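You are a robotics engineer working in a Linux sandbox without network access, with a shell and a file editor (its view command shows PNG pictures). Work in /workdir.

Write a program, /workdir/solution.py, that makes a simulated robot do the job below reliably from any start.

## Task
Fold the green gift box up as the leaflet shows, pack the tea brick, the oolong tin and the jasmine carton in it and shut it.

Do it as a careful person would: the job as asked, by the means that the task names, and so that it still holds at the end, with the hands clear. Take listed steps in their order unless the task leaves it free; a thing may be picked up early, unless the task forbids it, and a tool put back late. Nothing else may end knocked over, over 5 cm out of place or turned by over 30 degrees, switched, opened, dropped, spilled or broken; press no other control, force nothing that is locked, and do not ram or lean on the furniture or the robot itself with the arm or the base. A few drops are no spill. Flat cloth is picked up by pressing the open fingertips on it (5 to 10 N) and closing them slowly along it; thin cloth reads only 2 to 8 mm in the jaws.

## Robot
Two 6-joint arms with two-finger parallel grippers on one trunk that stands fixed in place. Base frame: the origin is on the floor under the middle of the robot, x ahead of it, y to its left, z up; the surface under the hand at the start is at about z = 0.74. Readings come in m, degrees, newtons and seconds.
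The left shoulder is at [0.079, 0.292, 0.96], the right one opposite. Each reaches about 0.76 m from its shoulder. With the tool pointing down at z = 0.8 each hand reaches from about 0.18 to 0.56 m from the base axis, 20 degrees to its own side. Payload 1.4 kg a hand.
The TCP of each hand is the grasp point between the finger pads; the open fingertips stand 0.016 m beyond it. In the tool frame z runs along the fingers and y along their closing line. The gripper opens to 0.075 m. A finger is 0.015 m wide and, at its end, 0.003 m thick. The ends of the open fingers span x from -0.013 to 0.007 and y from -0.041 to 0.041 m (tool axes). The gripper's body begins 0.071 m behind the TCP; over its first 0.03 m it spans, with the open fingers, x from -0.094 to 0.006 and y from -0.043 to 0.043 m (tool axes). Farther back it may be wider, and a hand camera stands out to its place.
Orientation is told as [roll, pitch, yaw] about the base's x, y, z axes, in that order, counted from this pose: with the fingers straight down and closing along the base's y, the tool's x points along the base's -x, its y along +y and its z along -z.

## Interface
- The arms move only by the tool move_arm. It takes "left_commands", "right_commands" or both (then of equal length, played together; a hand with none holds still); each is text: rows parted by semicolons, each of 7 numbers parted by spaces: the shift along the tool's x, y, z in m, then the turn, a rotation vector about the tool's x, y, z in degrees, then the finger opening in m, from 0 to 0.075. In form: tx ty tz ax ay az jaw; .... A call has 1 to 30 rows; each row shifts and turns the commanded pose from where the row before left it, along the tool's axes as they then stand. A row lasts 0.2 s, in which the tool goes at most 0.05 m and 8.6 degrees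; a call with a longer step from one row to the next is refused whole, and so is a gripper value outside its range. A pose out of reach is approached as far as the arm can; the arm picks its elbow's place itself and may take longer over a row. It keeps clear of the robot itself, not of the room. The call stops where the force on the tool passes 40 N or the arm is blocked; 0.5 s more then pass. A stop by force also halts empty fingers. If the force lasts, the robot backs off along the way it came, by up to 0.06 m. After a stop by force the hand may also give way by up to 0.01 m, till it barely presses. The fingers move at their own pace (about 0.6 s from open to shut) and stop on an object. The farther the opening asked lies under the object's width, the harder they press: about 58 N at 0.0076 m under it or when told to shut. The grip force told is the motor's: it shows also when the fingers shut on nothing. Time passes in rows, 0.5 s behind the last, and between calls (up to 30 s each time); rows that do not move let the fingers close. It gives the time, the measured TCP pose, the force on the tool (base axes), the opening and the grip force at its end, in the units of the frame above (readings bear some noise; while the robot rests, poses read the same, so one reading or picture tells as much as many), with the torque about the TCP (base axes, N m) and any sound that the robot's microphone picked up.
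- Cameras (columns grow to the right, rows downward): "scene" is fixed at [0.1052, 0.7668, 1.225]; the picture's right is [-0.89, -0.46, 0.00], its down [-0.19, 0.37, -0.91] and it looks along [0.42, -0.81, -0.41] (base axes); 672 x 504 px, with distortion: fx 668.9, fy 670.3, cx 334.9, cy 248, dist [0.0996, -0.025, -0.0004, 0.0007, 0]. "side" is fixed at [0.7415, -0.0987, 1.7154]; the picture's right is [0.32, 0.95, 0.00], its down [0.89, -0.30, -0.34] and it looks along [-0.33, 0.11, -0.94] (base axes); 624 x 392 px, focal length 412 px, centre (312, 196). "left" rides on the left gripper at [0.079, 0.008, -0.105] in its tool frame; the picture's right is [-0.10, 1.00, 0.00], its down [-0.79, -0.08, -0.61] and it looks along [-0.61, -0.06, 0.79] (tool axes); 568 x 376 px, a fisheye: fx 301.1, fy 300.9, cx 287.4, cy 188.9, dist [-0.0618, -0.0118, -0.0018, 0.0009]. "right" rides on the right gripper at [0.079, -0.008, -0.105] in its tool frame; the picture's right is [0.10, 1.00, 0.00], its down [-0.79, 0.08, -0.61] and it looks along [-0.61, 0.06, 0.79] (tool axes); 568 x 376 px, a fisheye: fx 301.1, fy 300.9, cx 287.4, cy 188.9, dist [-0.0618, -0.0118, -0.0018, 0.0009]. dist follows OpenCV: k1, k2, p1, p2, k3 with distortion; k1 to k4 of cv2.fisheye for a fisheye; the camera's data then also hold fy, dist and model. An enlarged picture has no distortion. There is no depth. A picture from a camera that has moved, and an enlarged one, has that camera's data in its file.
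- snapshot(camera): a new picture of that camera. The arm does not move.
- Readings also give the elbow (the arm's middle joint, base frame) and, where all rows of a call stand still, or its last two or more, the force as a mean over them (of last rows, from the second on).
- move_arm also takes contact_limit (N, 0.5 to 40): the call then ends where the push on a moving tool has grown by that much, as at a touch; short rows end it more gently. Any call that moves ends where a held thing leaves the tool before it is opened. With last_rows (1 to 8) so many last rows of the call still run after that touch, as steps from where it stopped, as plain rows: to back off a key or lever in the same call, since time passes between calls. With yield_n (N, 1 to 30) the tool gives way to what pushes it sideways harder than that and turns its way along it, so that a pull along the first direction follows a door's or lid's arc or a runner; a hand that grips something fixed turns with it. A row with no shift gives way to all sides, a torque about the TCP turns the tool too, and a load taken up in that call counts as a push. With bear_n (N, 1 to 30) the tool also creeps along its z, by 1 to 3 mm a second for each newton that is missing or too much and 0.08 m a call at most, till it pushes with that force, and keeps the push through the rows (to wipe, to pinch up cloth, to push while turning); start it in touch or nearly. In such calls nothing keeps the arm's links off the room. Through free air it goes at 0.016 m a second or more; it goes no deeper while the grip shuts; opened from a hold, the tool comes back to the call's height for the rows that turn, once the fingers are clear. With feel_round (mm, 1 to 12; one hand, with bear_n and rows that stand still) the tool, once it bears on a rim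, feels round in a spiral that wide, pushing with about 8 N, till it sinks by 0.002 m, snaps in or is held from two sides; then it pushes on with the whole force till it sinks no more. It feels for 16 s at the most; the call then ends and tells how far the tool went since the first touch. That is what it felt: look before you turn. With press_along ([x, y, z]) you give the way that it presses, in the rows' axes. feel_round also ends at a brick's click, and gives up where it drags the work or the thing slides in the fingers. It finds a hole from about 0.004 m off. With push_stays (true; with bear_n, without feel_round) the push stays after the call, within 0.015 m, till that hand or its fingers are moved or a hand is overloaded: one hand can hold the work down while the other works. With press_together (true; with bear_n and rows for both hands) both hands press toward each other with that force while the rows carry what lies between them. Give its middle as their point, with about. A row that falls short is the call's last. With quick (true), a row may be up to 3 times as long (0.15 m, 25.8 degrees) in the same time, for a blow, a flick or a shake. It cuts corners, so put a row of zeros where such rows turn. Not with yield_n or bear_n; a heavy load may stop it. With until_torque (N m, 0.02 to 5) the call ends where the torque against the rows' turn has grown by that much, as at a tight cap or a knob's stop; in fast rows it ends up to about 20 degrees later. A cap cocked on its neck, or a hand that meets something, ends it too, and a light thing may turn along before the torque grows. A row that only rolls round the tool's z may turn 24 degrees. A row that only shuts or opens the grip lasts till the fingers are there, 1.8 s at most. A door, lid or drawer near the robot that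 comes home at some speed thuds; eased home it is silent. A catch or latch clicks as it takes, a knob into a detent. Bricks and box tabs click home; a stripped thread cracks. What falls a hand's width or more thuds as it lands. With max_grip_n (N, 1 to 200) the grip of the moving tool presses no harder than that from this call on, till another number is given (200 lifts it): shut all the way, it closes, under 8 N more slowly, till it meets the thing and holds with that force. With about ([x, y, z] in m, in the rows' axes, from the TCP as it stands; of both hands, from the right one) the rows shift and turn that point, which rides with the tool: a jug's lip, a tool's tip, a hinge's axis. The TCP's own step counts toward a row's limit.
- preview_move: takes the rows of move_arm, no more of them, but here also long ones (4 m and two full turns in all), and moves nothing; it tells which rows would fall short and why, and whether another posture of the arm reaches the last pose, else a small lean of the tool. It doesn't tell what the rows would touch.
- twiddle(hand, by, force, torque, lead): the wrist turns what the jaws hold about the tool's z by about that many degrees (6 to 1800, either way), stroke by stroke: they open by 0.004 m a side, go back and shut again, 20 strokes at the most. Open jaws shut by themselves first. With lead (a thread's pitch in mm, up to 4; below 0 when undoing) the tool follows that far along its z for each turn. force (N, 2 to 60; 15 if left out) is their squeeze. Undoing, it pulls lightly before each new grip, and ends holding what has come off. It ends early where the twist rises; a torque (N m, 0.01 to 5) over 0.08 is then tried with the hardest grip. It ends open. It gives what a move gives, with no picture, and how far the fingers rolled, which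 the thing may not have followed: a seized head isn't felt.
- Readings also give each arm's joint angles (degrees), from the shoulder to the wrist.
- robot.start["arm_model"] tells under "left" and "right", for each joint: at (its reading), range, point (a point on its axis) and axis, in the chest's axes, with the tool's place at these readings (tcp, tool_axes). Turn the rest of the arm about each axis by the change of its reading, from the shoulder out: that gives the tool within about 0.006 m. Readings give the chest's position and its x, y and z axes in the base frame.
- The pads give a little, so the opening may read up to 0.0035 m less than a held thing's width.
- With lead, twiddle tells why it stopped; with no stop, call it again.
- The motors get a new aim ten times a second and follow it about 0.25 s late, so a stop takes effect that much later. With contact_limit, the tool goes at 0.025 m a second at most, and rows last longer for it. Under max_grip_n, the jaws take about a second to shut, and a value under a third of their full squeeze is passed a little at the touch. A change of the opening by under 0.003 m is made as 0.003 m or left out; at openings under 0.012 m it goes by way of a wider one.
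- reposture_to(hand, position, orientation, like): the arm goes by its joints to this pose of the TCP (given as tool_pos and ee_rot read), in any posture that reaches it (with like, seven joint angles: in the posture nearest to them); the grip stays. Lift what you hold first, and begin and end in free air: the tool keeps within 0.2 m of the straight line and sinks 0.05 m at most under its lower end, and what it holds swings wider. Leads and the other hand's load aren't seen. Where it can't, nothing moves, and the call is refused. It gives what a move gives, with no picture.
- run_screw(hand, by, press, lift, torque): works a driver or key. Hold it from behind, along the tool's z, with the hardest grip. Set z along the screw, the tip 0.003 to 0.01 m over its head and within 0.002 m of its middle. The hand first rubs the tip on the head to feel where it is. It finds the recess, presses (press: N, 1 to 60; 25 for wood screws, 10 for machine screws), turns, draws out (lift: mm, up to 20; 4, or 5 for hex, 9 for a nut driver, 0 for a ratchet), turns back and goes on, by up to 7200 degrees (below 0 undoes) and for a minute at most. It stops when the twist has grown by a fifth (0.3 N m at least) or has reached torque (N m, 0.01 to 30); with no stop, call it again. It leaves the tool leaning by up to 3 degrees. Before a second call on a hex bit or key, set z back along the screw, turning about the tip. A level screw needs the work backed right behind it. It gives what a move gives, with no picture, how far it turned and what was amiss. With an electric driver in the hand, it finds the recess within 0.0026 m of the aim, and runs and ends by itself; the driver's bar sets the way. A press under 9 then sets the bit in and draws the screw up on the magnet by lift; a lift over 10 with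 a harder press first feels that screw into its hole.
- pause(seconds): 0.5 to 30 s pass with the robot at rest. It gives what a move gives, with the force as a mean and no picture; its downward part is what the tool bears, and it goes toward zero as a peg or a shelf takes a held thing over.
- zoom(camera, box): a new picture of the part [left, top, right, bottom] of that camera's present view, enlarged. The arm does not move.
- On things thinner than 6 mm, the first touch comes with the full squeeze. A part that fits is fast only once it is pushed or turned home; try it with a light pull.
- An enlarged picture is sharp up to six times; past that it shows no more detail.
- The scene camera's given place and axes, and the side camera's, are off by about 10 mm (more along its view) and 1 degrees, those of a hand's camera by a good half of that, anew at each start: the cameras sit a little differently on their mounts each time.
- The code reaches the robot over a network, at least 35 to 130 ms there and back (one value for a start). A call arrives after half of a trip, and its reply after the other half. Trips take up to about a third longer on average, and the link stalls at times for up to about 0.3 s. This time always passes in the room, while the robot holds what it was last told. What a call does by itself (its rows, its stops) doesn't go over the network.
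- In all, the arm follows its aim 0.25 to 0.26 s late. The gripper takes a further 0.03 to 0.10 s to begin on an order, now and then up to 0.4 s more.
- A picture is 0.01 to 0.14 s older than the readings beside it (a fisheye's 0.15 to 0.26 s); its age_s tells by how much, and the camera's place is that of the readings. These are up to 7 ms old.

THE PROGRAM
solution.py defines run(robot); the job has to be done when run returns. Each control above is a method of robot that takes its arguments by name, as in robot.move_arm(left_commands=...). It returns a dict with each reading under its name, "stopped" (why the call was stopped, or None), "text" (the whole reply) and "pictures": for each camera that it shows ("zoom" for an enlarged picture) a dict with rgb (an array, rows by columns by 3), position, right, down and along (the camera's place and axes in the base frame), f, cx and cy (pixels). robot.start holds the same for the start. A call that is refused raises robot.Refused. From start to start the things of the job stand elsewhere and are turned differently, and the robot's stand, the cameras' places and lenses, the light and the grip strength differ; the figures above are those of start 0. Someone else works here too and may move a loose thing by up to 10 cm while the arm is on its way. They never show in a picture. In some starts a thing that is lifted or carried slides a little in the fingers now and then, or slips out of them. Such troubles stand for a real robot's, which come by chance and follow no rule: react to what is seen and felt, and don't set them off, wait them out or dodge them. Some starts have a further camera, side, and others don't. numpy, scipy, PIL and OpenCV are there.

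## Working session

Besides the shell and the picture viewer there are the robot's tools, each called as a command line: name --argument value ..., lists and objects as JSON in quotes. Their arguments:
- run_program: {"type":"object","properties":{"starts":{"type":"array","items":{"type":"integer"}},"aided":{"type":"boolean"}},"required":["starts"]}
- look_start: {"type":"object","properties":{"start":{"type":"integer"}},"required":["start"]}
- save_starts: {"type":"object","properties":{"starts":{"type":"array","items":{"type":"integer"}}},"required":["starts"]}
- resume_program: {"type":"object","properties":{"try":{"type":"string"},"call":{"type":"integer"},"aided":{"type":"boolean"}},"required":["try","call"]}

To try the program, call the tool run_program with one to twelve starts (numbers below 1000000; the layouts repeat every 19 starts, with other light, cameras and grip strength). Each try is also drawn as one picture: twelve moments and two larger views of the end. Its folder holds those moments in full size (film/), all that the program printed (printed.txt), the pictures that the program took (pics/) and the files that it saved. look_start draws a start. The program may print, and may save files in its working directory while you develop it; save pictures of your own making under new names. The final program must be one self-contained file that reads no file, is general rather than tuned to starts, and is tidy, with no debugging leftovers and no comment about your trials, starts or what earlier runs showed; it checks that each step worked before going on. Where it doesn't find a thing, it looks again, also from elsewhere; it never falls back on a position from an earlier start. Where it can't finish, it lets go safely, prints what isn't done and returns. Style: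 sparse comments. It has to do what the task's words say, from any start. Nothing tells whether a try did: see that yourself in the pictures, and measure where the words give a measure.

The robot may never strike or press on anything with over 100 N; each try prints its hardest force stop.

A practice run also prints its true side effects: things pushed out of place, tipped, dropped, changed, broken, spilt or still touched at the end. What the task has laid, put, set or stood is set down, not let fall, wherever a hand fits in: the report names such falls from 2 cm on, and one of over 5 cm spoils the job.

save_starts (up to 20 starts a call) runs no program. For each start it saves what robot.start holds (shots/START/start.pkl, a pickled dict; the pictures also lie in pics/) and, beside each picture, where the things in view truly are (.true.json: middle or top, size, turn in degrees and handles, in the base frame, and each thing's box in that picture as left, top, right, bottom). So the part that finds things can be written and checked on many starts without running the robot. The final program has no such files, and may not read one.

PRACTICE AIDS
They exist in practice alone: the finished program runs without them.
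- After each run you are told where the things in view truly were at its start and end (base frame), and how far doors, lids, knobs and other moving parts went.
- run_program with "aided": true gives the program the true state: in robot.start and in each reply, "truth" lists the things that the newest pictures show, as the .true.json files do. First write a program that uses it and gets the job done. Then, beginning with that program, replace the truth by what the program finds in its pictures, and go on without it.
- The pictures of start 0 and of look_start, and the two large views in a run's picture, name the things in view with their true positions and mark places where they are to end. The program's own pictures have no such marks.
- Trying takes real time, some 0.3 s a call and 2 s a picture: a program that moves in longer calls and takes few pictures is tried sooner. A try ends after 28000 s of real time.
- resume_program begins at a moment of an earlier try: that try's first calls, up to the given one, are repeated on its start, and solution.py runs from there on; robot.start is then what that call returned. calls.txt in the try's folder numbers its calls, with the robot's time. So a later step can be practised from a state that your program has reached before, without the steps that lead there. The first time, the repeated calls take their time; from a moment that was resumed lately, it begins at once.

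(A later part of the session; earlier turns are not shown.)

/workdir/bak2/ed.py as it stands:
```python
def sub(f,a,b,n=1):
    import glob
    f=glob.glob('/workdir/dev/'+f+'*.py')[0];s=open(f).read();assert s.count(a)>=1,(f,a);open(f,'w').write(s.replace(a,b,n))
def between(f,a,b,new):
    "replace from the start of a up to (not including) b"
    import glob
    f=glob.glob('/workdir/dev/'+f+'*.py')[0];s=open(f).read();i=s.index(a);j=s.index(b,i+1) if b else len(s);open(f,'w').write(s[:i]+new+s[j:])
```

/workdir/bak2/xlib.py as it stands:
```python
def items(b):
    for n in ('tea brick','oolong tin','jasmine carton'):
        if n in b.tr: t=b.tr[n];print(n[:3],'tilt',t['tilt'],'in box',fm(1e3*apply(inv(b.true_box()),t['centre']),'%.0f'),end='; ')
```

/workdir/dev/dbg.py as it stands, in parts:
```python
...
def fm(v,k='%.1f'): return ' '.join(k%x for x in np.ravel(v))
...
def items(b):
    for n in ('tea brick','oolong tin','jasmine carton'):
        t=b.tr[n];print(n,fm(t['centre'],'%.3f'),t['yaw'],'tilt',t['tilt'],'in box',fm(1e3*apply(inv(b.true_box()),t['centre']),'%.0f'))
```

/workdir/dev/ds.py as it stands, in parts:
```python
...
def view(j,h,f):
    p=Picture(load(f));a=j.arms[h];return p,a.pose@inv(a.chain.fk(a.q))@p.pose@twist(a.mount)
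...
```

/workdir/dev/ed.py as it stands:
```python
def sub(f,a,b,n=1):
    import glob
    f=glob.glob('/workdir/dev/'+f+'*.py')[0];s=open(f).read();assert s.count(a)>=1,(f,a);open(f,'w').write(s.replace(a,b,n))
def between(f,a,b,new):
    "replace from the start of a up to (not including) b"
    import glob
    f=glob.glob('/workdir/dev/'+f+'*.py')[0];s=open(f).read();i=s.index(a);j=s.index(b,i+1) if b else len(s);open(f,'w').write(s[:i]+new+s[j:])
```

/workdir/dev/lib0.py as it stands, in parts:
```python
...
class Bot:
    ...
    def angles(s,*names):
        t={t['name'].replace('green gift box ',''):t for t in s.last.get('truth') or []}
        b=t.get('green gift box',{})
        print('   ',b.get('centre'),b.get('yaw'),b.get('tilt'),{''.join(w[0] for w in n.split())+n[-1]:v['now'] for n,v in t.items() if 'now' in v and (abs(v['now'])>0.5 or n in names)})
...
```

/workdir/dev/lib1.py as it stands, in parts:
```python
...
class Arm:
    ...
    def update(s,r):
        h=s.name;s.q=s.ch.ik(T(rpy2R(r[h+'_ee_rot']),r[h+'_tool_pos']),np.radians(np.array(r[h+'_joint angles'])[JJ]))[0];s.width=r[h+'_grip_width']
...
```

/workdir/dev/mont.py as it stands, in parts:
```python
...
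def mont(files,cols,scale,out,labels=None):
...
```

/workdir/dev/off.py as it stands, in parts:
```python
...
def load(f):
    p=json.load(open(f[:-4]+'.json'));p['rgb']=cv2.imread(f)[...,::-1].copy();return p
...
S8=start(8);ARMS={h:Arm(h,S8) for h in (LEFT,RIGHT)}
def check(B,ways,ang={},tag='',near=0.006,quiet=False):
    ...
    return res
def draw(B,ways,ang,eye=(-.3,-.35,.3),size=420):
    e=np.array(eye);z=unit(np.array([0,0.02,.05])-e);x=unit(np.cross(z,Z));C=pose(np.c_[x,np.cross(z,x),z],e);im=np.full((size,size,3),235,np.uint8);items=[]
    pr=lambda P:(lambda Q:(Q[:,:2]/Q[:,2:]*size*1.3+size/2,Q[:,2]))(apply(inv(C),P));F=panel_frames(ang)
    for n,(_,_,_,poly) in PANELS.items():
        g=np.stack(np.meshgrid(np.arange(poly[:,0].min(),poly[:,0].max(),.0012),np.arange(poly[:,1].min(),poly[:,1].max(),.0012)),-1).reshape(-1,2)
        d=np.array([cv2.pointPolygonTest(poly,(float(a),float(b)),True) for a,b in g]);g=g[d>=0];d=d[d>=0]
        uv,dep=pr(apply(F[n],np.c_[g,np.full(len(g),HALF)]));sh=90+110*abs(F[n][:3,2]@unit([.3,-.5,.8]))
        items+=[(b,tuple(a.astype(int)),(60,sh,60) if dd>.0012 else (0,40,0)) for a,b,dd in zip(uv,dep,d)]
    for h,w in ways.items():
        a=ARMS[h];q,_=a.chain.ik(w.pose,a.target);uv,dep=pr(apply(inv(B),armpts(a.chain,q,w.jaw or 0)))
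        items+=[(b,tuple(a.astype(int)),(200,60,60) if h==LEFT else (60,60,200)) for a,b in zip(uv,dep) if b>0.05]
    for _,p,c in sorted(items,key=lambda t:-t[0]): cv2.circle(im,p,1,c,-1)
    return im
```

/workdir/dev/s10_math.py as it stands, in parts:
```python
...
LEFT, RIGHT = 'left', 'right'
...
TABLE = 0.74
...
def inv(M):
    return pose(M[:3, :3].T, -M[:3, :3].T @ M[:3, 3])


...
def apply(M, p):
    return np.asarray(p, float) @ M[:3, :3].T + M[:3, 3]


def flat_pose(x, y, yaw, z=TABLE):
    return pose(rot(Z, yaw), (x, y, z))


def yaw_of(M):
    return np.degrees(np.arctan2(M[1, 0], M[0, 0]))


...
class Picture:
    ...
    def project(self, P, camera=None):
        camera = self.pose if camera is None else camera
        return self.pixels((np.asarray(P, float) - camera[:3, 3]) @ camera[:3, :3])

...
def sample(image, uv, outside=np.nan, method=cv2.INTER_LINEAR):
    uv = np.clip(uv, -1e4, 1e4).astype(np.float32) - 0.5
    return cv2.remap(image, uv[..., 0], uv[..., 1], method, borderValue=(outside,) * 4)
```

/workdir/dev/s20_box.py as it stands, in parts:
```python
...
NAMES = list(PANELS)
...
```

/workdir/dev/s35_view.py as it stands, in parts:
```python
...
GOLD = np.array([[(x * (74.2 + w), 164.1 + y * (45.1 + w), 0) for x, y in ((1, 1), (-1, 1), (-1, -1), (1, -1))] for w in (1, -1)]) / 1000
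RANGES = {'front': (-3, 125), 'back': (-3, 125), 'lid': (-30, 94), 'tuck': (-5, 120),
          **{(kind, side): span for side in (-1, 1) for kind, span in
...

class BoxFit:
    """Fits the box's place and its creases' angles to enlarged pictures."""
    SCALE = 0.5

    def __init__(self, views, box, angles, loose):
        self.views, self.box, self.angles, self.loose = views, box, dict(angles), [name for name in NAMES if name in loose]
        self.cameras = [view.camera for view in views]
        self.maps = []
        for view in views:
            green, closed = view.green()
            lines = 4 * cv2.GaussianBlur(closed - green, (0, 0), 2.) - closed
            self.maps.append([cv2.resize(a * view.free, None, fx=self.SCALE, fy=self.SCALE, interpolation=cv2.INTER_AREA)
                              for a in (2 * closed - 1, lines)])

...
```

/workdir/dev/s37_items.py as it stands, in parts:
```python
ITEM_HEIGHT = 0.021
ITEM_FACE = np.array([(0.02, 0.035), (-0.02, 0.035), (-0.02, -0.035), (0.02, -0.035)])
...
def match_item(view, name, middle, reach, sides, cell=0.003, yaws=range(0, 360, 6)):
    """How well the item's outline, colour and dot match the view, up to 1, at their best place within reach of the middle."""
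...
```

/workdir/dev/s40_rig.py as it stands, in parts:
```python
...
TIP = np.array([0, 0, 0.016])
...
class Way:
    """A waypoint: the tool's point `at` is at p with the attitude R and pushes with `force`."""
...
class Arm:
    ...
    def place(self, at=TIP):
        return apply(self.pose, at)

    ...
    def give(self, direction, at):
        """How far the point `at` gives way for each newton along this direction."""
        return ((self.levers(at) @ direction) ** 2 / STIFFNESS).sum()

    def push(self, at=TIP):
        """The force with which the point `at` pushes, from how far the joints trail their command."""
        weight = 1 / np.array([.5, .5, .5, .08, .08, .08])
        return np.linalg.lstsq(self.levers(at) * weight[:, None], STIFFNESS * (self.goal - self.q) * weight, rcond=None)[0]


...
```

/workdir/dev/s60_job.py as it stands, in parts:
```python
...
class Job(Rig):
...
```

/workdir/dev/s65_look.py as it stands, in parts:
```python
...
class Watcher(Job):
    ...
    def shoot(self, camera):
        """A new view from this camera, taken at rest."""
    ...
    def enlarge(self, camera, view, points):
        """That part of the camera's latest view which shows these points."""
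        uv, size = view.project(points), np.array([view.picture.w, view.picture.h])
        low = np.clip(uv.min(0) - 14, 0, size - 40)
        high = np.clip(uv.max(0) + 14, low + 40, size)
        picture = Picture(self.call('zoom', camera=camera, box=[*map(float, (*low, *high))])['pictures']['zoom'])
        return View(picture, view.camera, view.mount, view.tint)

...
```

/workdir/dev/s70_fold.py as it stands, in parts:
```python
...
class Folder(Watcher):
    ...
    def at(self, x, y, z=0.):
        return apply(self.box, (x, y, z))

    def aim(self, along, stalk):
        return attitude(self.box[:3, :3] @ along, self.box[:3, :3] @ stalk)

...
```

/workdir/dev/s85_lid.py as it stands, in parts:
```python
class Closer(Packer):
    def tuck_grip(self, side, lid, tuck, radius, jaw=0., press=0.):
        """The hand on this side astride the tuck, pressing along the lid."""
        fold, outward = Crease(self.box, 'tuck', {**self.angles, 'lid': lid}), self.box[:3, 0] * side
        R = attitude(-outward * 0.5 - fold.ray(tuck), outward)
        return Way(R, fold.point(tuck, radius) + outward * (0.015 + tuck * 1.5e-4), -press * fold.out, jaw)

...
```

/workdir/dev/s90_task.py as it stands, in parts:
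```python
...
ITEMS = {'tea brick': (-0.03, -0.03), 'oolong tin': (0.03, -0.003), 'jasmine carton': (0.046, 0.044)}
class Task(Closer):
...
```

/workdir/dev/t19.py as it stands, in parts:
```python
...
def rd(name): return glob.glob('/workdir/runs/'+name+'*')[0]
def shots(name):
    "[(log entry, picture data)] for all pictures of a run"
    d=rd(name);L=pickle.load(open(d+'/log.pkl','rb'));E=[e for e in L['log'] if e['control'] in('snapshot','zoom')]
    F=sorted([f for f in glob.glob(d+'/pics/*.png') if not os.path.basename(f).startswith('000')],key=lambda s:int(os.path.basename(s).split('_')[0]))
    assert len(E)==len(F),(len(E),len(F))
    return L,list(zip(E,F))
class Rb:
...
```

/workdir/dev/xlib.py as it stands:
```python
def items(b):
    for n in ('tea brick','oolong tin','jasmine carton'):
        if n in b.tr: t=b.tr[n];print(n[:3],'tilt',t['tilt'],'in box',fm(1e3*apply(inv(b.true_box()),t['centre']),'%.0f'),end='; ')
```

View /workdir/view/a.png

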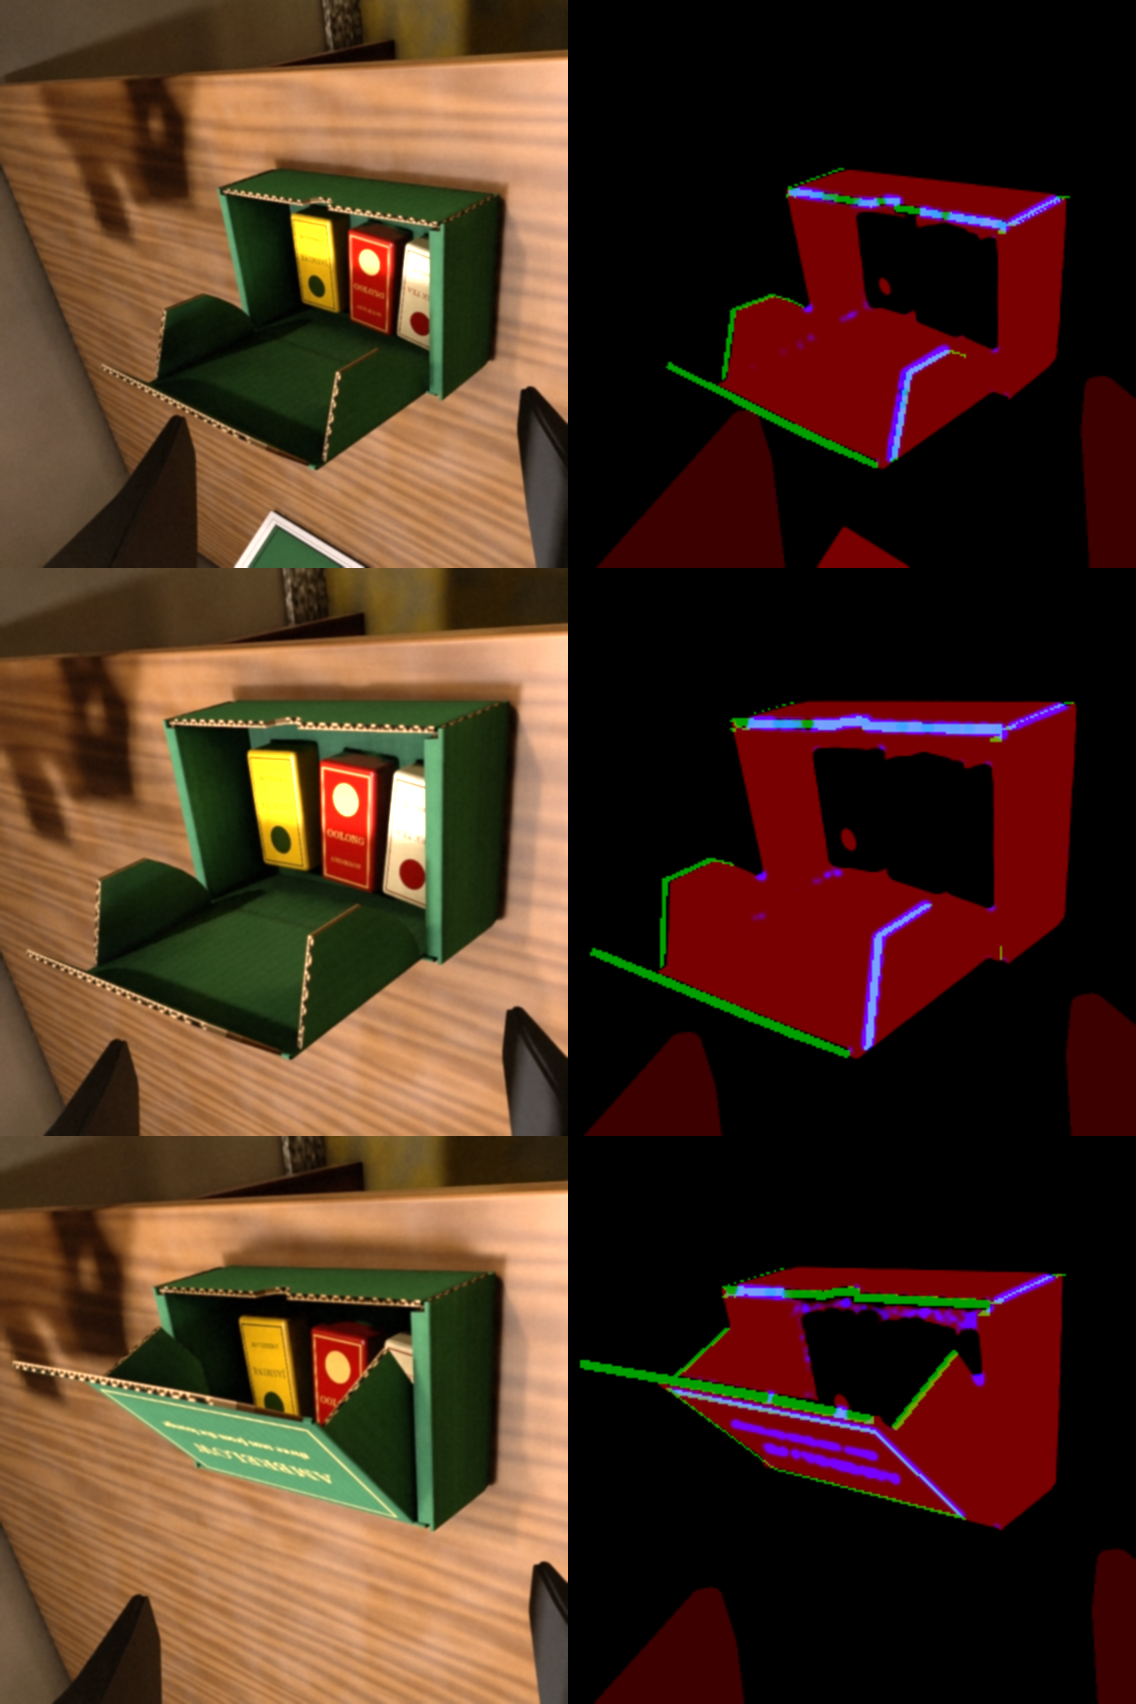

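```bash
cd /workdir/dev; cat > e1.py <<'P'
from ed import *
sub('s35',"'tuck': (-5, 120)","'tuck': (-35, 120)")
sub('s35',"lines = 4 * cv2.GaussianBlur(closed - green, (0, 0), 2.) - closed","lines = 4 * cv2.GaussianBlur(closed - green, (0, 0), 2.) - closed + BETA * (1 - closed)")
sub('s35',"class BoxFit:","BETA = float(__import__('os').environ.get('BETA', 0.8))\n\n\nclass BoxFit:")
P
python3 e1.py; for b in 0.7 1.0; do BETA=$b python3 rep.py "lambda d,i: off_(d)>7 or d['A'].get('tuck',0)>30 or i%9==0"; done
```

```text
368
7725 372 1 -1 -0 ag0.88 k1 Lfe -2/-11 | 7824 270 0 -2 0 ag0.93 k1 Lfe 18/0 | 7824 286 -0 -1 -0 ag0.94 k1 Lfe 17/0 | 7824 302 -0 -0 1 ag0.92 k1 Lfe 18/0 | 7824 318 -1 -0 1 ag0.88 k1 Lfe 18/0 | 7828 346 1 0 0 ag0.89 k1 Lfe -2/-11 | 7950 858 2 1 -0 ag0.67 k3 | 
n 88 bad 7 time 2.6 agree [0.6749 0.717  0.7901 0.8791 0.9507]
368
7824 270 0 -2 0 ag0.93 k1 Lfe 18/0 | 7824 286 -0 -1 -0 ag0.91 k1 Lfe 17/0 | 7824 302 -0 -0 1 ag0.92 k1 Lfe 18/0 | 7824 318 -1 -0 1 ag0.88 k1 Lfe 18/0 | 7950 858 2 1 -0 ag0.67 k3 | 
n 88 bad 5 time 2.9 agree [0.6749 0.717  0.7892 0.8788 0.9507]
```

```bash
cd /workdir/dev; cat > e1.py <<'P'
from ed import *
sub('s35',"BETA = float(__import__('os').environ.get('BETA', 0.8))\n\n\n","")
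between('s35',"            lines = 4 * cv2.Gaussian","    def draw(",'''            solid, lines = 2 * closed - 1, 4 * cv2.GaussianBlur(closed - green, (0, 0), 2.)
            self.maps.append([cv2.resize(a * view.free, None, fx=self.SCALE, fy=self.SCALE, interpolation=cv2.INTER_AREA)
                              for a in (solid, lines - solid)])

''')
P
python3 e1.py; cat > t62.py <<'P'
from off import *
j=Task(type('R',(),dict(start=S8)));j.box=B=flat_pose(.365,0,-90)
A={n:90 for n in NAMES[1:]};j.angles.update(A)
def hold(x,lean,z,jaw=0.003,press=14):
    return Way(j.aim((lean,0,-1),-X),j.at(x,-.054,z),-press*Z,jaw)
pin=Way(j.aim((0.8,0,-1),-Y),j.at(-.086,-.04,.063),-18*Z,0)
for tag,L in (('pin',pin),('.5',hold(-.045,.5,.036)),('.8',hold(-.05,.8,.04)),('1',hold(-.045,1,.04)),('1.2',hold(-.04,1.2,.042))):
    o=[]
    for lid,tuck,r,jaw in ((0,9,.075,.045),(-4,40,.026,0),(-8,70,.026,0),(-20,92,.026,0),(-48,120,.026,0),(-12,70,.08,.035)):
        j.angles.update(lid=lid,tuck=tuck);r=check(B,{LEFT:L,RIGHT:j.tuck_grip(1,lid,tuck,r,jaw)},j.angles,quiet=True);o.append(r['gap']*1e3)
    j.angles.update(lid=0,tuck=9);print(tag,fm(o,'%.0f'));check(B,{LEFT:L},j.angles,near=.012)
    if tag!='pin': L.jaw=.03;check(B,{LEFT:L},j.angles,near=.012)
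P
python3 t62.py
```

```text
pin 123 111 84 73 70 106
 l q 18 25 125 16 54 23 mar 48 trunk 56 z 62/92 xmax 0.44 front:7 Lfe:5 Lout:4 Ltop:0 Linn:2
.5 41 2 1 1 1 19
 l q 40 23 124 15 70 -47 mar 48 trunk 96 z 34/97 xmax 0.38 front:-0
 l q 40 23 124 15 70 -47 mar 48 trunk 96 z 34/97 xmax 0.38 
.8 74 32 20 5 7 45
 l q 34 20 134 3 59 -49 mar 39 trunk 92 z 37/77 xmax 0.38 front:-0 Ltop:9 Linn:9
 l q 34 20 134 3 59 -49 mar 39 trunk 92 z 37/77 xmax 0.38 Ltop:9 Linn:9
1 89 48 26 7 13 48
 l q 32 20 137 -5 53 -48 mar 36 trunk 91 z 36/58 xmax 0.38 front:-0 Ltop:8 Linn:8
 l q 32 20 137 -5 53 -48 mar 36 trunk 91 z 36/58 xmax 0.38 Ltop:8 Linn:8
1.2 93 60 29 8 17 49
 l q 31 21 140 -12 49 -47 mar 33 trunk 91 z 38/45 xmax 0.38 front:-0 Ltop:8 Linn:9
 l q 31 21 140 -12 49 -47 mar 33 trunk 91 z 38/45 xmax 0.38 Ltop:8 Linn:9
```

```bash
cd /workdir/dev; cat > t63.py <<'P'
from t19 import *
def show(run,a,b,h=LEFT):
    L=pickle.load(open(rd(run)+'/log.pkl','rb'));j=Job(Rb(L));A=j.arms[h];o=[]
    for e in L['log']:
        if a<=e['n']<=b: A.__dict__.update(e['arms'][h]);o.append('#%d %s f%s'%(e['n'],fm(1e3*apply(inv(e['box']),A.place()),'%.0f'),fm(A.push()@e['box'][:3,:3],'%.0f')))
    print(run,' | '.join(o))
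show('079_start39',583,596);show('079_start50',590,602);show('079_start38',598,611)
j=Task(type('R',(),dict(start=S8)));j.box=B=flat_pose(.365,0,-90);j.angles.update({n:90 for n in NAMES[1:]})
for lean,fw in ((.8,0),(1.4,0),(2,0),(2,.5),(2.7,0),(2.7,.7)):
    L=Way(j.aim((lean,fw,-1),-Y),j.at(-.076,-.04,.062),-18*Z,0);j.angles.update(lid=0,tuck=9);check(B,{LEFT:L},j.angles,tag=str((lean,fw)),near=.012);a=ARMS[LEFT];a.q=a.target;print('  give',fm([a.give(d,TIP)*1e3 for d in B[:3,:3].T]))
P
python3 t63.py
```

```text
079_start39 #583 -87 -41 66 f2 -0 -1 | #584 -93 -39 57 f1 -1 3 | #585 -93 -39 57 f1 -0 -17 | #586 -93 -39 57 f2 -0 -17 | #587 -93 -39 57 f1 -0 -17 | #588 -93 -39 57 f2 -0 -17 | #589 -93 -39 57 f1 -0 -17 | #590 -122 -55 20 f-0 -0 -3 | #591 -127 -56 17 f1 -0 -2 | #592 -127 -56 17 f1 -0 -3 | #593 -127 -56 17 f1 -0 -2 | #594 -127 -56 17 f1 -0 -2 | #595 -128 -57 17 f1 -0 -2 | #596 -128 -57 17 f1 -0 -2
079_start50 #590 -87 -41 67 f2 0 -2 | #591 -94 -41 57 f2 0 1 | #592 -94 -41 56 f2 -0 -17 | #593 -94 -41 56 f2 -0 -17 | #594 -94 -41 56 f2 -0 -17 | #595 -94 -41 56 f2 -0 -17 | #596 -127 -60 17 f1 -0 -3 | #597 -128 -60 17 f1 -0 -3 | #598 -128 -60 17 f1 -0 -3 | #599 -128 -60 17 f1 -0 -3 | #600 -128 -60 17 f1 -0 -3 | #601 -128 -60 17 f1 -0 -3 | #602 -128 -60 17 f1 -0 -3
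079_start38 #598 -86 -41 68 f-0 0 0 | #599 -87 -40 67 f2 0 -1 | #600 -93 -41 58 f1 0 2 | #601 -93 -41 58 f2 -0 -18 | #602 -93 -41 58 f2 -0 -18 | #603 -93 -41 58 f2 -0 -18 | #604 -93 -41 58 f2 0 -18 | #605 -93 -41 58 f2 0 -18 | #606 -93 -41 58 f2 0 -18 | #607 -93 -41 58 f2 -0 -18 | #608 -93 -41 58 f2 -0 -18 | #609 -92 -41 58 f2 -0 -18 | #610 -92 -41 58 f2 -0 -18 | #611 -93 -41 58 f2 -0 -18
(0.8, 0) l q 20 26 124 15 54 24 mar 48 trunk 55 z 61/91 xmax 0.44 front:7 lid:5 Lfe:10 Lout:10 Ltop:5 Linn:5 Lwin:3
  give 3.2 7.3 3.1
(1.4, 0) l q 14 30 129 2 38 23 mar 44 trunk 56 z 60/68 xmax 0.44 front:7 Lfe:8 Lout:7 Ltop:3 Linn:4
  give 1.9 6.1 3.7
(2, 0) l q 11 35 131 -7 29 24 mar 42 trunk 60 z 60/55 xmax 0.44 front:7 Lfe:7 Lout:4 Ltop:1 Linn:2
  give 1.4 5.3 3.9
(2, 0.5) l q 12 32 147 -41 36 42 mar 26 trunk 30 z 59/54 xmax 0.40 front:6 Lfe:6 Lout:4 Ltop:1 Linn:2
  give 1.4 6.1 3.6
(2.7, 0) l q 10 39 132 -16 22 26 mar 37 trunk 65 z 60/46 xmax 0.44 front:7 Lfe:6 Lout:3 Ltop:0 Linn:2
  give 1.2 4.8 3.9
(2.7, 0.7) l q 10 39 149 -57 31 49 mar 25 trunk 37 z 59/45 xmax 0.40 front:5 Lfe:5 Lout:3 Ltop:0 Linn:1
  give 1.2 5.8 3.4
```

```bash
cd /workdir/dev; cat > t64.py <<'P'
from rep import *
def views(run,lo=0,hi=9999):
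    L,S=shots(run);j=Watcher(Rb(L));last={}
    for e,f in S:
        if not lo-8<=e['n']<=hi: continue
        h=e['args']['camera'];j.sights=e['extra'].get('sights',{})
        for k,a in j.arms.items(): a.__dict__.update(e['arms'][k])
        j.call=lambda c,**a:dict(pictures={'zoom' if c=='zoom' else h:load(f)})
        if e['control']=='snapshot': v=last[h]=j.shoot(h)
        elif h in last: v=j.enlarge(h,last[h],np.array([[.4,0,.74]]))
        else: continue
        if e['n']>=lo: yield e,v
def colours(view,M):
    face=np.array([(x,y,ITEM_HEIGHT) for x in(-.014,-.005,.005,.014) for y in (-.026,-.018,-.01,-.002,.004)]);dot=np.array([(x,.017+y,ITEM_HEIGHT) for x in (-.004,0,.004) for y in (-.004,0,.004)])
    o=[]
    for P in (face,dot):
        c=np.log(np.median(sample(view.rgb,view.project(apply(M,P))[None],0)[0],0)+5);o+=[c[0]-c[1],c[1]-c[2]]
    return o
def best(view,name,near,reach):
    score,found,sides=max(((*match_item(view,name,near,reach,s),s) for s in (0,1)),key=lambda m:m[0])
    return score,match_item(view,name,found[:3,3],0.006,sides,0.001,yaw_of(found)+np.arange(-6,7,1.5))[1]
def job(run):
    out=[]
    for e,v in views(run,29,100):
        for name in ITEMS:
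            t=e['extra']['tr'].get(name)
            if t is None: continue
            p=np.r_[t['centre'][:2],TABLE];uv=v.project(p+[0,0,.02]);d=np.linalg.norm(p-v.camera[:3,3])
            if (uv>40).all() and (uv<(v.picture.w-40,v.picture.h-40)).all() and (e['control']=='zoom' or d<.27):
                s,M=best(v,name,p,.03)
                if s>.62: out.append((run,e['n'],name,s,np.linalg.norm(M[:2,3]-p[:2]),colours(v,M)))
    return out
if __name__=='__main__':
    ims=[]
    for n,p in ((65,(.756,-.15)),(104,(.188,-.298))):
        for e,v in views('079_start42',n,n):
            s,M=best(v,'tea brick',np.r_[p,TABLE],.03);print(n,s,fm(colours(v,M),'%.2f'));im=np.clip(v.rgb[...,::-1],0,255).astype(np.uint8).copy()
            cv2.polylines(im,[v.project(apply(M,np.c_[ITEM_FACE,[.021]*4])).astype(np.int32)],True,(255,0,0));ims.append(im)
    mont(ims,2,.7,'/workdir/view/a.png')
    runs=[os.path.basename(d) for d in glob.glob('/workdir/runs/07[7-9]*')]
    with mp.Pool(2) as p: O=sum(p.map(job,runs,1),[])
    pickle.dump(O,open('col.pkl','wb'))
    for name in ITEMS:
        C=np.array([o[5] for o in O if o[2]==name]);print(name,len(C),'score',np.percentile([o[3] for o in O if o[2]==name],[0,5,50]));print(np.percentile(np.c_[C,C[:,2]-C[:,0]],[0,3,50,97,100],axis=0).round(2))
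P
time python3 t64.py
```

```text
65 0.6491981744766235 0.04 0.02 0.05 0.03
104 0.7696257829666138 0.37 0.49 0.38 0.47
tea brick 97 score [0.6346 0.6753 0.8334]
[[ 0.03  0.02  0.15 -0.07  0.04]
 [ 0.08  0.09  0.39  0.05  0.33]
 [ 0.14  0.23  1.75  0.42  1.63]
 [ 0.2   0.32  2.07  0.56  1.95]
 [ 0.21  0.41  2.21  0.67  2.06]]
oolong tin 97 score [0.6292 0.7264 0.7977]
[[ 1.16  0.35  0.13  0.41 -2.  ]
 [ 1.2   0.38  0.14  0.47 -1.82]
 [ 1.61  0.57  0.19  0.58 -1.41]
 [ 2.02  0.78  0.25  0.76 -1.03]
 [ 2.2   0.93  0.27  0.82 -0.98]]
jasmine carton 59 score [0.6434 0.7088 0.8078]
[[ 0.19  1.33 -0.28  0.32 -0.66]
 [ 0.21  1.37 -0.25  0.6  -0.6 ]
 [ 0.32  1.68 -0.11  0.96 -0.4 ]
 [ 0.4   1.99  0.06  1.3  -0.3 ]
 [ 0.41  2.04  0.15  1.38 -0.22]]
real	0m36.049s
user	1m7.937s
sys	0m0.767s
```

View /workdir/view/a.png

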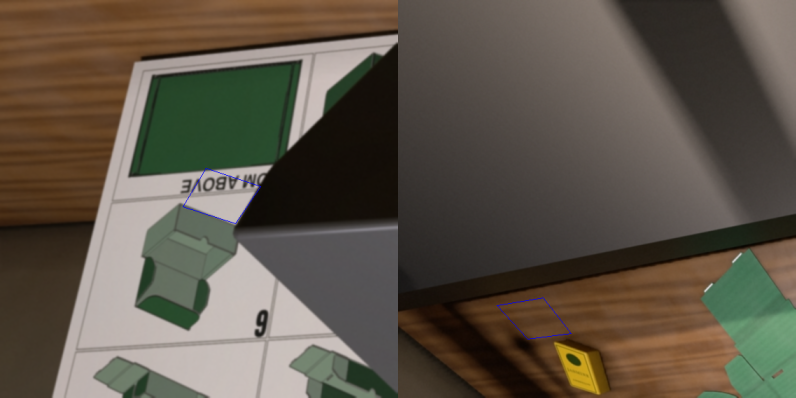

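```bash
cd /workdir/dev; ls; wc -l s[0-9]*_*.py; cat s60_job.py s65_look.py
```

```text
box.py
cal1.py
cal2.py
cal3.py
cal_6.pkl
cal_7.pkl
cals.py
cam.py
col.pkl
col.py
dbg.py
di.py
dry.py
ds.py
dv.py
e1.py
e10.py
e11.py
e12.py
e2.py
e3.py
e4.py
e5.py
e6.py
e7.py
e8.py
e9.py
ed.py
fits.pkl
flat.py
fr.py
frames.pkl
geo.py
io.pkl
kin.py
lib0.py
lib1.py
looks.pkl
mk.sh
mont.py
off.py
old
pv.py
rect.py
rep.pkl
rep.py
s10_math.py
s20_box.py
s30_flat.py
s35_view.py
s37_items.py
s40_rig.py
s50_cal.py
s60_job.py
s65_look.py
s70_fold.py
s80_pack.py
s85_lid.py
s90_task.py
stiff.py
t1.py
t10.py
t11.py
t12.py
t13.py
t14.py
t15.py
t16.py
t17.py
t18.py
t19.py
t2.py
t20.py
t21.py
t22.py
t23.py
t3.py
t30.py
t31.py
t32.py
t33.py
t34.py
t35.py
t36.py
t37.py
t38.py
t4.py
t40.py
t41.py
t42.py
t43.py
t44.py
t45.py
t5.py
t50.py
t51.py
t52.py
t6.py
t61.py
t62.py
t63.py
t64.py
t7.py
t8.py
t9.py
tr.sh
v.py
x1.py
x10.py
x12.py
x2.py
x3.py
x4.py
x5.py
x6.py
x7.py
x8.py
x9.py
xlib.py
z.py
  180 s10_math.py
  116 s20_box.py
   62 s30_flat.py
  225 s35_view.py
   45 s37_items.py
  155 s40_rig.py
   78 s50_cal.py
  105 s60_job.py
  171 s65_look.py
  311 s70_fold.py
  126 s80_pack.py
  122 s85_lid.py
  197 s90_task.py
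 1893 total
FURNITURE = np.array([(x, y, z) for y in np.arange(-0.41, 0.42, 0.02) for x, z in ((0.15, 0.85), (0.15, 0.875), (0.15, 0.9), (0.12, 0.9))])
LOOKOUTS = np.array([(0.25, 0.27, TABLE + 0.345), (0.33, 0.25, TABLE + 0.36)])


class Job(Rig):
    def __init__(self, robot):
        super().__init__(robot)
        self.box, self.angles = np.eye(4), dict.fromkeys(NAMES, 0.)

    def obstacles(self, hand):
        """Points on the box, the table, the robot's trunk and the other arm."""
        other = self.arms[LEFT if hand == RIGHT else RIGHT]
        middles, radii = other.spheres(other.q)
        shell = middles[:, None] + radii[:, None, None] * np.r_[np.eye(3), -np.eye(3)]
        return cKDTree(np.r_[apply(self.box, box_points(self.angles)), shell.reshape(-1, 3), FURNITURE])

    def clearance(self, hand, q, obstacles):
        middles, radii = self.arms[hand].spheres(q)
        return (np.minimum(obstacles.query(middles)[0], middles[:, 2] - TABLE - 0.02) - radii).min()

    def ease(self, hand, *ways):
        """How easily the hand gets there: the least of its joints' slack and its room, as a share of enough."""
        arm, least = self.arms[hand], 1
        for way in ways:
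            q = arm.solve(way.pose, arm.chain.rest)
            if q is None:
                return -1
            middles, radii = arm.spheres(q)
            room = (cKDTree(FURNITURE).query(middles)[0] - radii).min()
            least = min(np.abs(q[:, None] - arm.chain.limits).min() / 0.15, room / 0.03, least)
        return least

    def route(self, hand, way):
        """Joint poses that lead to the waypoint, over the box if the straight way is not clear."""
        arm, obstacles, best = self.arms[hand], self.obstacles(hand), (-1, None)

        def detours(M):
            x, y, z = apply(M, TIP)
            lifted, high = pose(p=(0, 0, 0.07)) @ M, Way(rot(Y, -35) @ DOWN, (np.clip(x, 0.34, 0.45), y, TABLE + 0.27)).pose
            return [], [lifted], [high], [lifted, high]

        for rise in detours(arm.pose):
            for fall in detours(way.pose):
                stops = [arm.q]
                for M in rise + fall[::-1] + [way.pose]:
                    stops.append(arm.solve(M, stops[-1]))
                    if stops[-1] is None:
                        break
                else:
                    gaps = [self.clearance(hand, q, obstacles) for a, b in zip(stops, stops[1:]) for q in np.linspace(a, b, 9)]
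                    gap = min(min(gaps) - min(gaps[0], gaps[-1], 0.02), 0) - 0.0005 * len(stops)
                    best = max(best, (gap, stops[1:]), key=lambda option: option[0])
                    if gap > -0.0025:
                        return best[1]
        return best[1]

    def travel(self, ways):
        """Moves free hands to their waypoints, one after the other."""
        for hand, way in ways.items():
            arm = self.arms[hand]
            for _ in range(3):
                stops, lost = self.route(hand, way), arm.lost
                if stops is None:
                    raise Hitch(f'the {hand} hand cannot reach a pose that it needs')
                if lost:
                    arm.goal = arm.q
                arm.target, arm.lost = stops[-1], False
                path = [(q, arm.jaw) for q in stops[:-1]] + [(stops[-1], arm.jaw if way.jaw is None else way.jaw)]
                if self.play({hand: path}, step=0.04, turn=8):
                    if lost:
                        arm.goal = arm.q
                        self.play({hand: path[-1:]})
                    break
            else:
                raise Hitch(f'the way of the {hand} hand is blocked')

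    def lookout(self, hand, eye=LOOKOUTS[0]):
        """Where the hand stands aside and its camera overlooks the work."""
        eye = eye * (1, self.arms[hand].side, 1)
        return Way(attitude((0.385, 0, TABLE + 0.05) - eye, -X) @ rot(Y, 18), eye, jaw=OPEN, at=CAMERA)

    def parked(self, hand, eye=LOOKOUTS[0]):
        arm = self.arms[hand]
        return np.linalg.norm((arm.pose - self.lookout(hand, eye).pose)[:3, 3]) < 0.02 and arm.jaw == OPEN and not arm.lost

    def park(self, *hands, eye=LOOKOUTS[0]):
        for hand in sorted(hands or self.arms, key=lambda hand: -self.arms[hand].place()[2]):
            if not self.parked(hand, eye):
                try:
                    self.travel({hand: self.lookout(hand, eye)})
                except Hitch:
                    self.withdraw()
                    self.travel({hand: self.lookout(hand, eye)})

    def withdraw(self):
        """Takes the load off both hands, lets go of the card and draws the fingers back along themselves."""
        busy = [arm for arm in self.arms.values() if arm.place()[2] < TABLE + 0.22]
        for arm in busy:
            self.play({arm.name: [(arm.q, arm.width + 0.02 * (0.0012 < arm.width < 0.05))]}, hold=2, max_grip_n=200)
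        for arm in busy:
            back = arm.chain.ik(pose(p=0.025 * Z) @ arm.chain.fk(arm.q) @ pose(p=-0.06 * Z), arm.q)[0]
            self.play({arm.name: [(back, arm.jaw)]}, step=0.015)
            arm.target = back


VIEWPOINTS = [(20, 35, -5, .27), (60, 15, 0, .24), (125, 0, -15, .27), (80, -15, 0, .25), (40, -10, 20, .26),
              (-25, 0, 15, .28), (0, 10, 15, .24), (110, 15, -30, .33), (60, 30, -20, .3), (45, 25, -20, .35)]


class Watcher(Job):
    def __init__(self, robot):
        super().__init__(robot)
        self.calibration, self.sights = Calibration(self), {}
        self.items, self.hoped, self.close_views = {}, {}, []
        self.loose = {name for name in RANGES if name[0] not in ('outer', 'top', 'inner', 'wing')}

    def shoot(self, camera):
        """A new view from this camera, taken at rest."""
        if self.swaying:
            self.call('pause', seconds=0.8)
        picture = Picture(self.call('snapshot', camera=camera)['pictures'][camera])
        if camera not in self.arms:
            return View(picture, picture.pose)
        arm = self.arms[camera]
        mount = inv(arm.chain.fk(arm.q)) @ picture.pose @ twist(arm.mount)
        sight = self.sights[camera] if camera in self.sights and self.parked(camera) else np.eye(4)
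        return View(picture, arm.pose @ mount @ sight, mount)

    def enlarge(self, camera, view, points):
        """That part of the camera's latest view which shows these points."""
        uv, size = view.project(points), np.array([view.picture.w, view.picture.h])
        low = np.clip(uv.min(0) - 14, 0, size - 40)
        high = np.clip(uv.max(0) + 14, low + 40, size)
        picture = Picture(self.call('zoom', camera=camera, box=[*map(float, (*low, *high))])['pictures']['zoom'])
        return View(picture, view.camera, view.mount, view.tint)

    def view_flat(self, hand, view):
        """Adds a view of the flat blank to the calibration, if the outline can be fitted."""
        camera, best = inv(self.box) @ view.camera, (None, None, 0)
        for nudge in ((0, 0), (.08, 0), (-.08, 0), (0, .08), (0, -.08)):
            fit = fit_flat(view, fit_flat(view, camera @ twist(np.r_[0, 0, 0, nudge, 0]))[0], (8, 5, 3, 3))
            best = max(best, fit, key=lambda f: f[2])
            if best[2] > 350:
                break
        if best[2] > 200:
            self.calibration.add(hand, view.picture, *best[:2])
        return best[2] > 200

    def locate_blank(self):
        for eye in LOOKOUTS[[0, 1, 0]]:
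            self.park(eye=eye)
            views = {camera: self.shoot(camera) for camera in self.arms}
            others = [] if self.calibration.views else [self.shoot('scene')]
            self.calibration.moved(find_blank([*views.values(), *others])[0])
            if sum(self.view_flat(hand, view) for hand, view in views.items()):
                return
        raise GiveUp('the flat blank was not found')

    def viewpoint(self, hand, target, yaw, lean, pitch, distance):
        """The tool pose from which the hand's camera looks at the target."""
        side = self.arms[hand].side
        R = rot(X, -lean * side) @ rot(Y, pitch) @ rot(Z, -yaw * side) @ DOWN
        return Way(R, target - R @ (-0.61, 0, 0.79) * distance, at=CAMERA)

    def tour(self, hand, count):
        arm, obstacles, done = self.arms[hand], self.obstacles(hand), 0
        for view in VIEWPOINTS:
            ways = [self.viewpoint(hand, apply(self.box, CENTROID) + pull * arm.side * Y, *view) for pull in (0, 0.06, 0.12)]
            ways = [way for way in ways if (q := arm.solve(way.pose)) is not None and self.clearance(hand, q, obstacles) > 0.025]
            if ways and done < count:
                with suppress(Hitch):
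                    self.go({hand: ways[0]}, step=0.04, turn=8)
                    done += self.view_flat(hand, self.shoot(hand))
        self.park(hand)

    def calibrate(self, count):
        """Each hand views the flat blank from several sides; the views are dropped if it has not lain still."""
        views = self.calibration.views
        for _ in range(3):
            first = len(views)
            for hand in self.arms:
                self.tour(hand, count)
            last, before = len(views), self.box
            self.locate_blank()
            if close_to(self.box, before, 0.012, 3):
                return
            del views[first:last]
            self.calibration.solve()

    def take_sights(self):
        """Measures on the flat blank how each camera is off at its lookout."""
        self.park()
        points = apply(self.box, box_points(self.angles))
        views = [self.enlarge(hand, self.shoot(hand), points) for hand in self.arms]
        fit = BoxFit(views, self.box, self.angles, ())
        fit.refine((20, 12, 8, 5, 3, 3), (1e-5, 1e-5), cameras=(0.01, 0.03))
        if fit.agreement > 0.6:
            self.sights = {hand: inv(view.camera) @ camera for hand, view, camera in zip(self.arms, views, fit.cameras)}

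    def expect(self, angles):
        """Notes where the next moves should leave these creases."""
        self.hoped.update(angles)
        self.loose |= set(angles)

    def fix(self, angles):
        """Notes creases that can no longer move."""
        self.angles.update(angles)
        self.loose -= set(angles)

    def look(self):
        """Finds the box and its creases' angles; where the model fits badly it looks again, with all creases free."""
        hoped, changed = {**self.angles, **self.hoped}, [name for name in NAMES if name in self.hoped]
        midway = {name: (self.angles[name] + hoped[name]) / 2 for name in NAMES}
        states, results = [hoped, self.angles, midway] if changed else [hoped], []
        for eye, loose in ((LOOKOUTS[0], self.loose), (LOOKOUTS[0], RANGES), (LOOKOUTS[1], RANGES)):
            self.park(eye=eye)
            wide = [self.shoot(hand) for hand in self.arms]
            guess = search_pose(wide, self.box, hoped)
            points = np.concatenate([apply(box, box_points(state)) for box in (self.box, guess) for state in states])
            views, fits = [self.enlarge(hand, view, points) for hand, view in zip(self.arms, wide)], []
            for state in states:
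                guess = search_pose(wide, self.box, state) if fits else guess
                fits.append(BoxFit(views, self.box, state, loose).solve(changed, guess))
                if fits[-1].agreement > 0.8:
                    break
            results.append(max(fits, key=lambda fit: fit.rate(fit.box)))
            if results[-1].agreement > 0.68:
                break
        best = max(results, key=lambda fit: fit.agreement - 0.002 * len(fit.loose))
        if best.agreement < 0.3:
            raise GiveUp('the box was lost from view')
        self.box, self.close_views, self.hoped = best.box, best.views, {}
        self.angles.update(best.angles)

    def note_item(self, name, view, near, reach):
        """Notes the item's place if this view shows it within reach of the point."""
        score, found, sides = max(((*match_item(view, name, near, reach, sides), sides) for sides in (0, 1)), key=lambda m: m[0])
        if score > 0.62:
            found = match_item(view, name, found[:3, 3], 0.006, sides, 0.001, yaw_of(found) + np.arange(-6, 7, 1.5))[1]
            self.items[name] = max((found, found @ pose(rot(Z, 180))), key=lambda M: M[:3, 1] @ self.items.get(name, M)[:3, 1])
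        return score > 0.62

    def spot_item(self, hand, name):
        return self.note_item(name, self.shoot(hand), self.items[name][:3, 3], 0.12)

    def outlooks(self):
        """Moves the hands from one place to the next and names the cameras worth asking there."""
        self.park()
        yield LEFT, RIGHT
        for y, x in ((0.38, 0.3), (0.38, 0.48), (0.14, 0.3), (0.14, 0.48)):
            for hand, arm in self.arms.items():
                with suppress(Hitch):
                    self.travel({hand: Way(DOWN, (x, y * arm.side, TABLE + 0.25), jaw=OPEN)})
                    yield [hand]
                    self.park(hand)
        yield ['scene']

    def find_items(self, names):
        """Searches the whole table, and enlarges what may be an item before believing it."""
        missing = list(names)
        for cameras in self.outlooks():
            views = {camera: self.shoot(camera) for camera in cameras}
            for name in list(missing):
                leads = [(*match_item(view, name, tile, 0.1, name != 'tea brick', 0.004, range(0, 360, 15)), camera)
                         for camera, view in views.items() for tile in TILES]
                leads.sort(key=lambda lead: 0.3 * np.linalg.norm((views[lead[2]].camera - lead[1])[:3, 3]) - lead[0])
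                for score, lead, camera in leads[:3]:
                    around = apply(lead, [(x, y, 0.01) for x in (-0.06, 0.06) for y in (-0.06, 0.06)])
                    if score > 0.45 and self.note_item(name, self.enlarge(camera, views[camera], around), lead[:3, 3], 0.03):
                        missing.remove(name)
                        break
            if not missing:
                return
        raise GiveUp(f'the {missing[0]} was not found')
```

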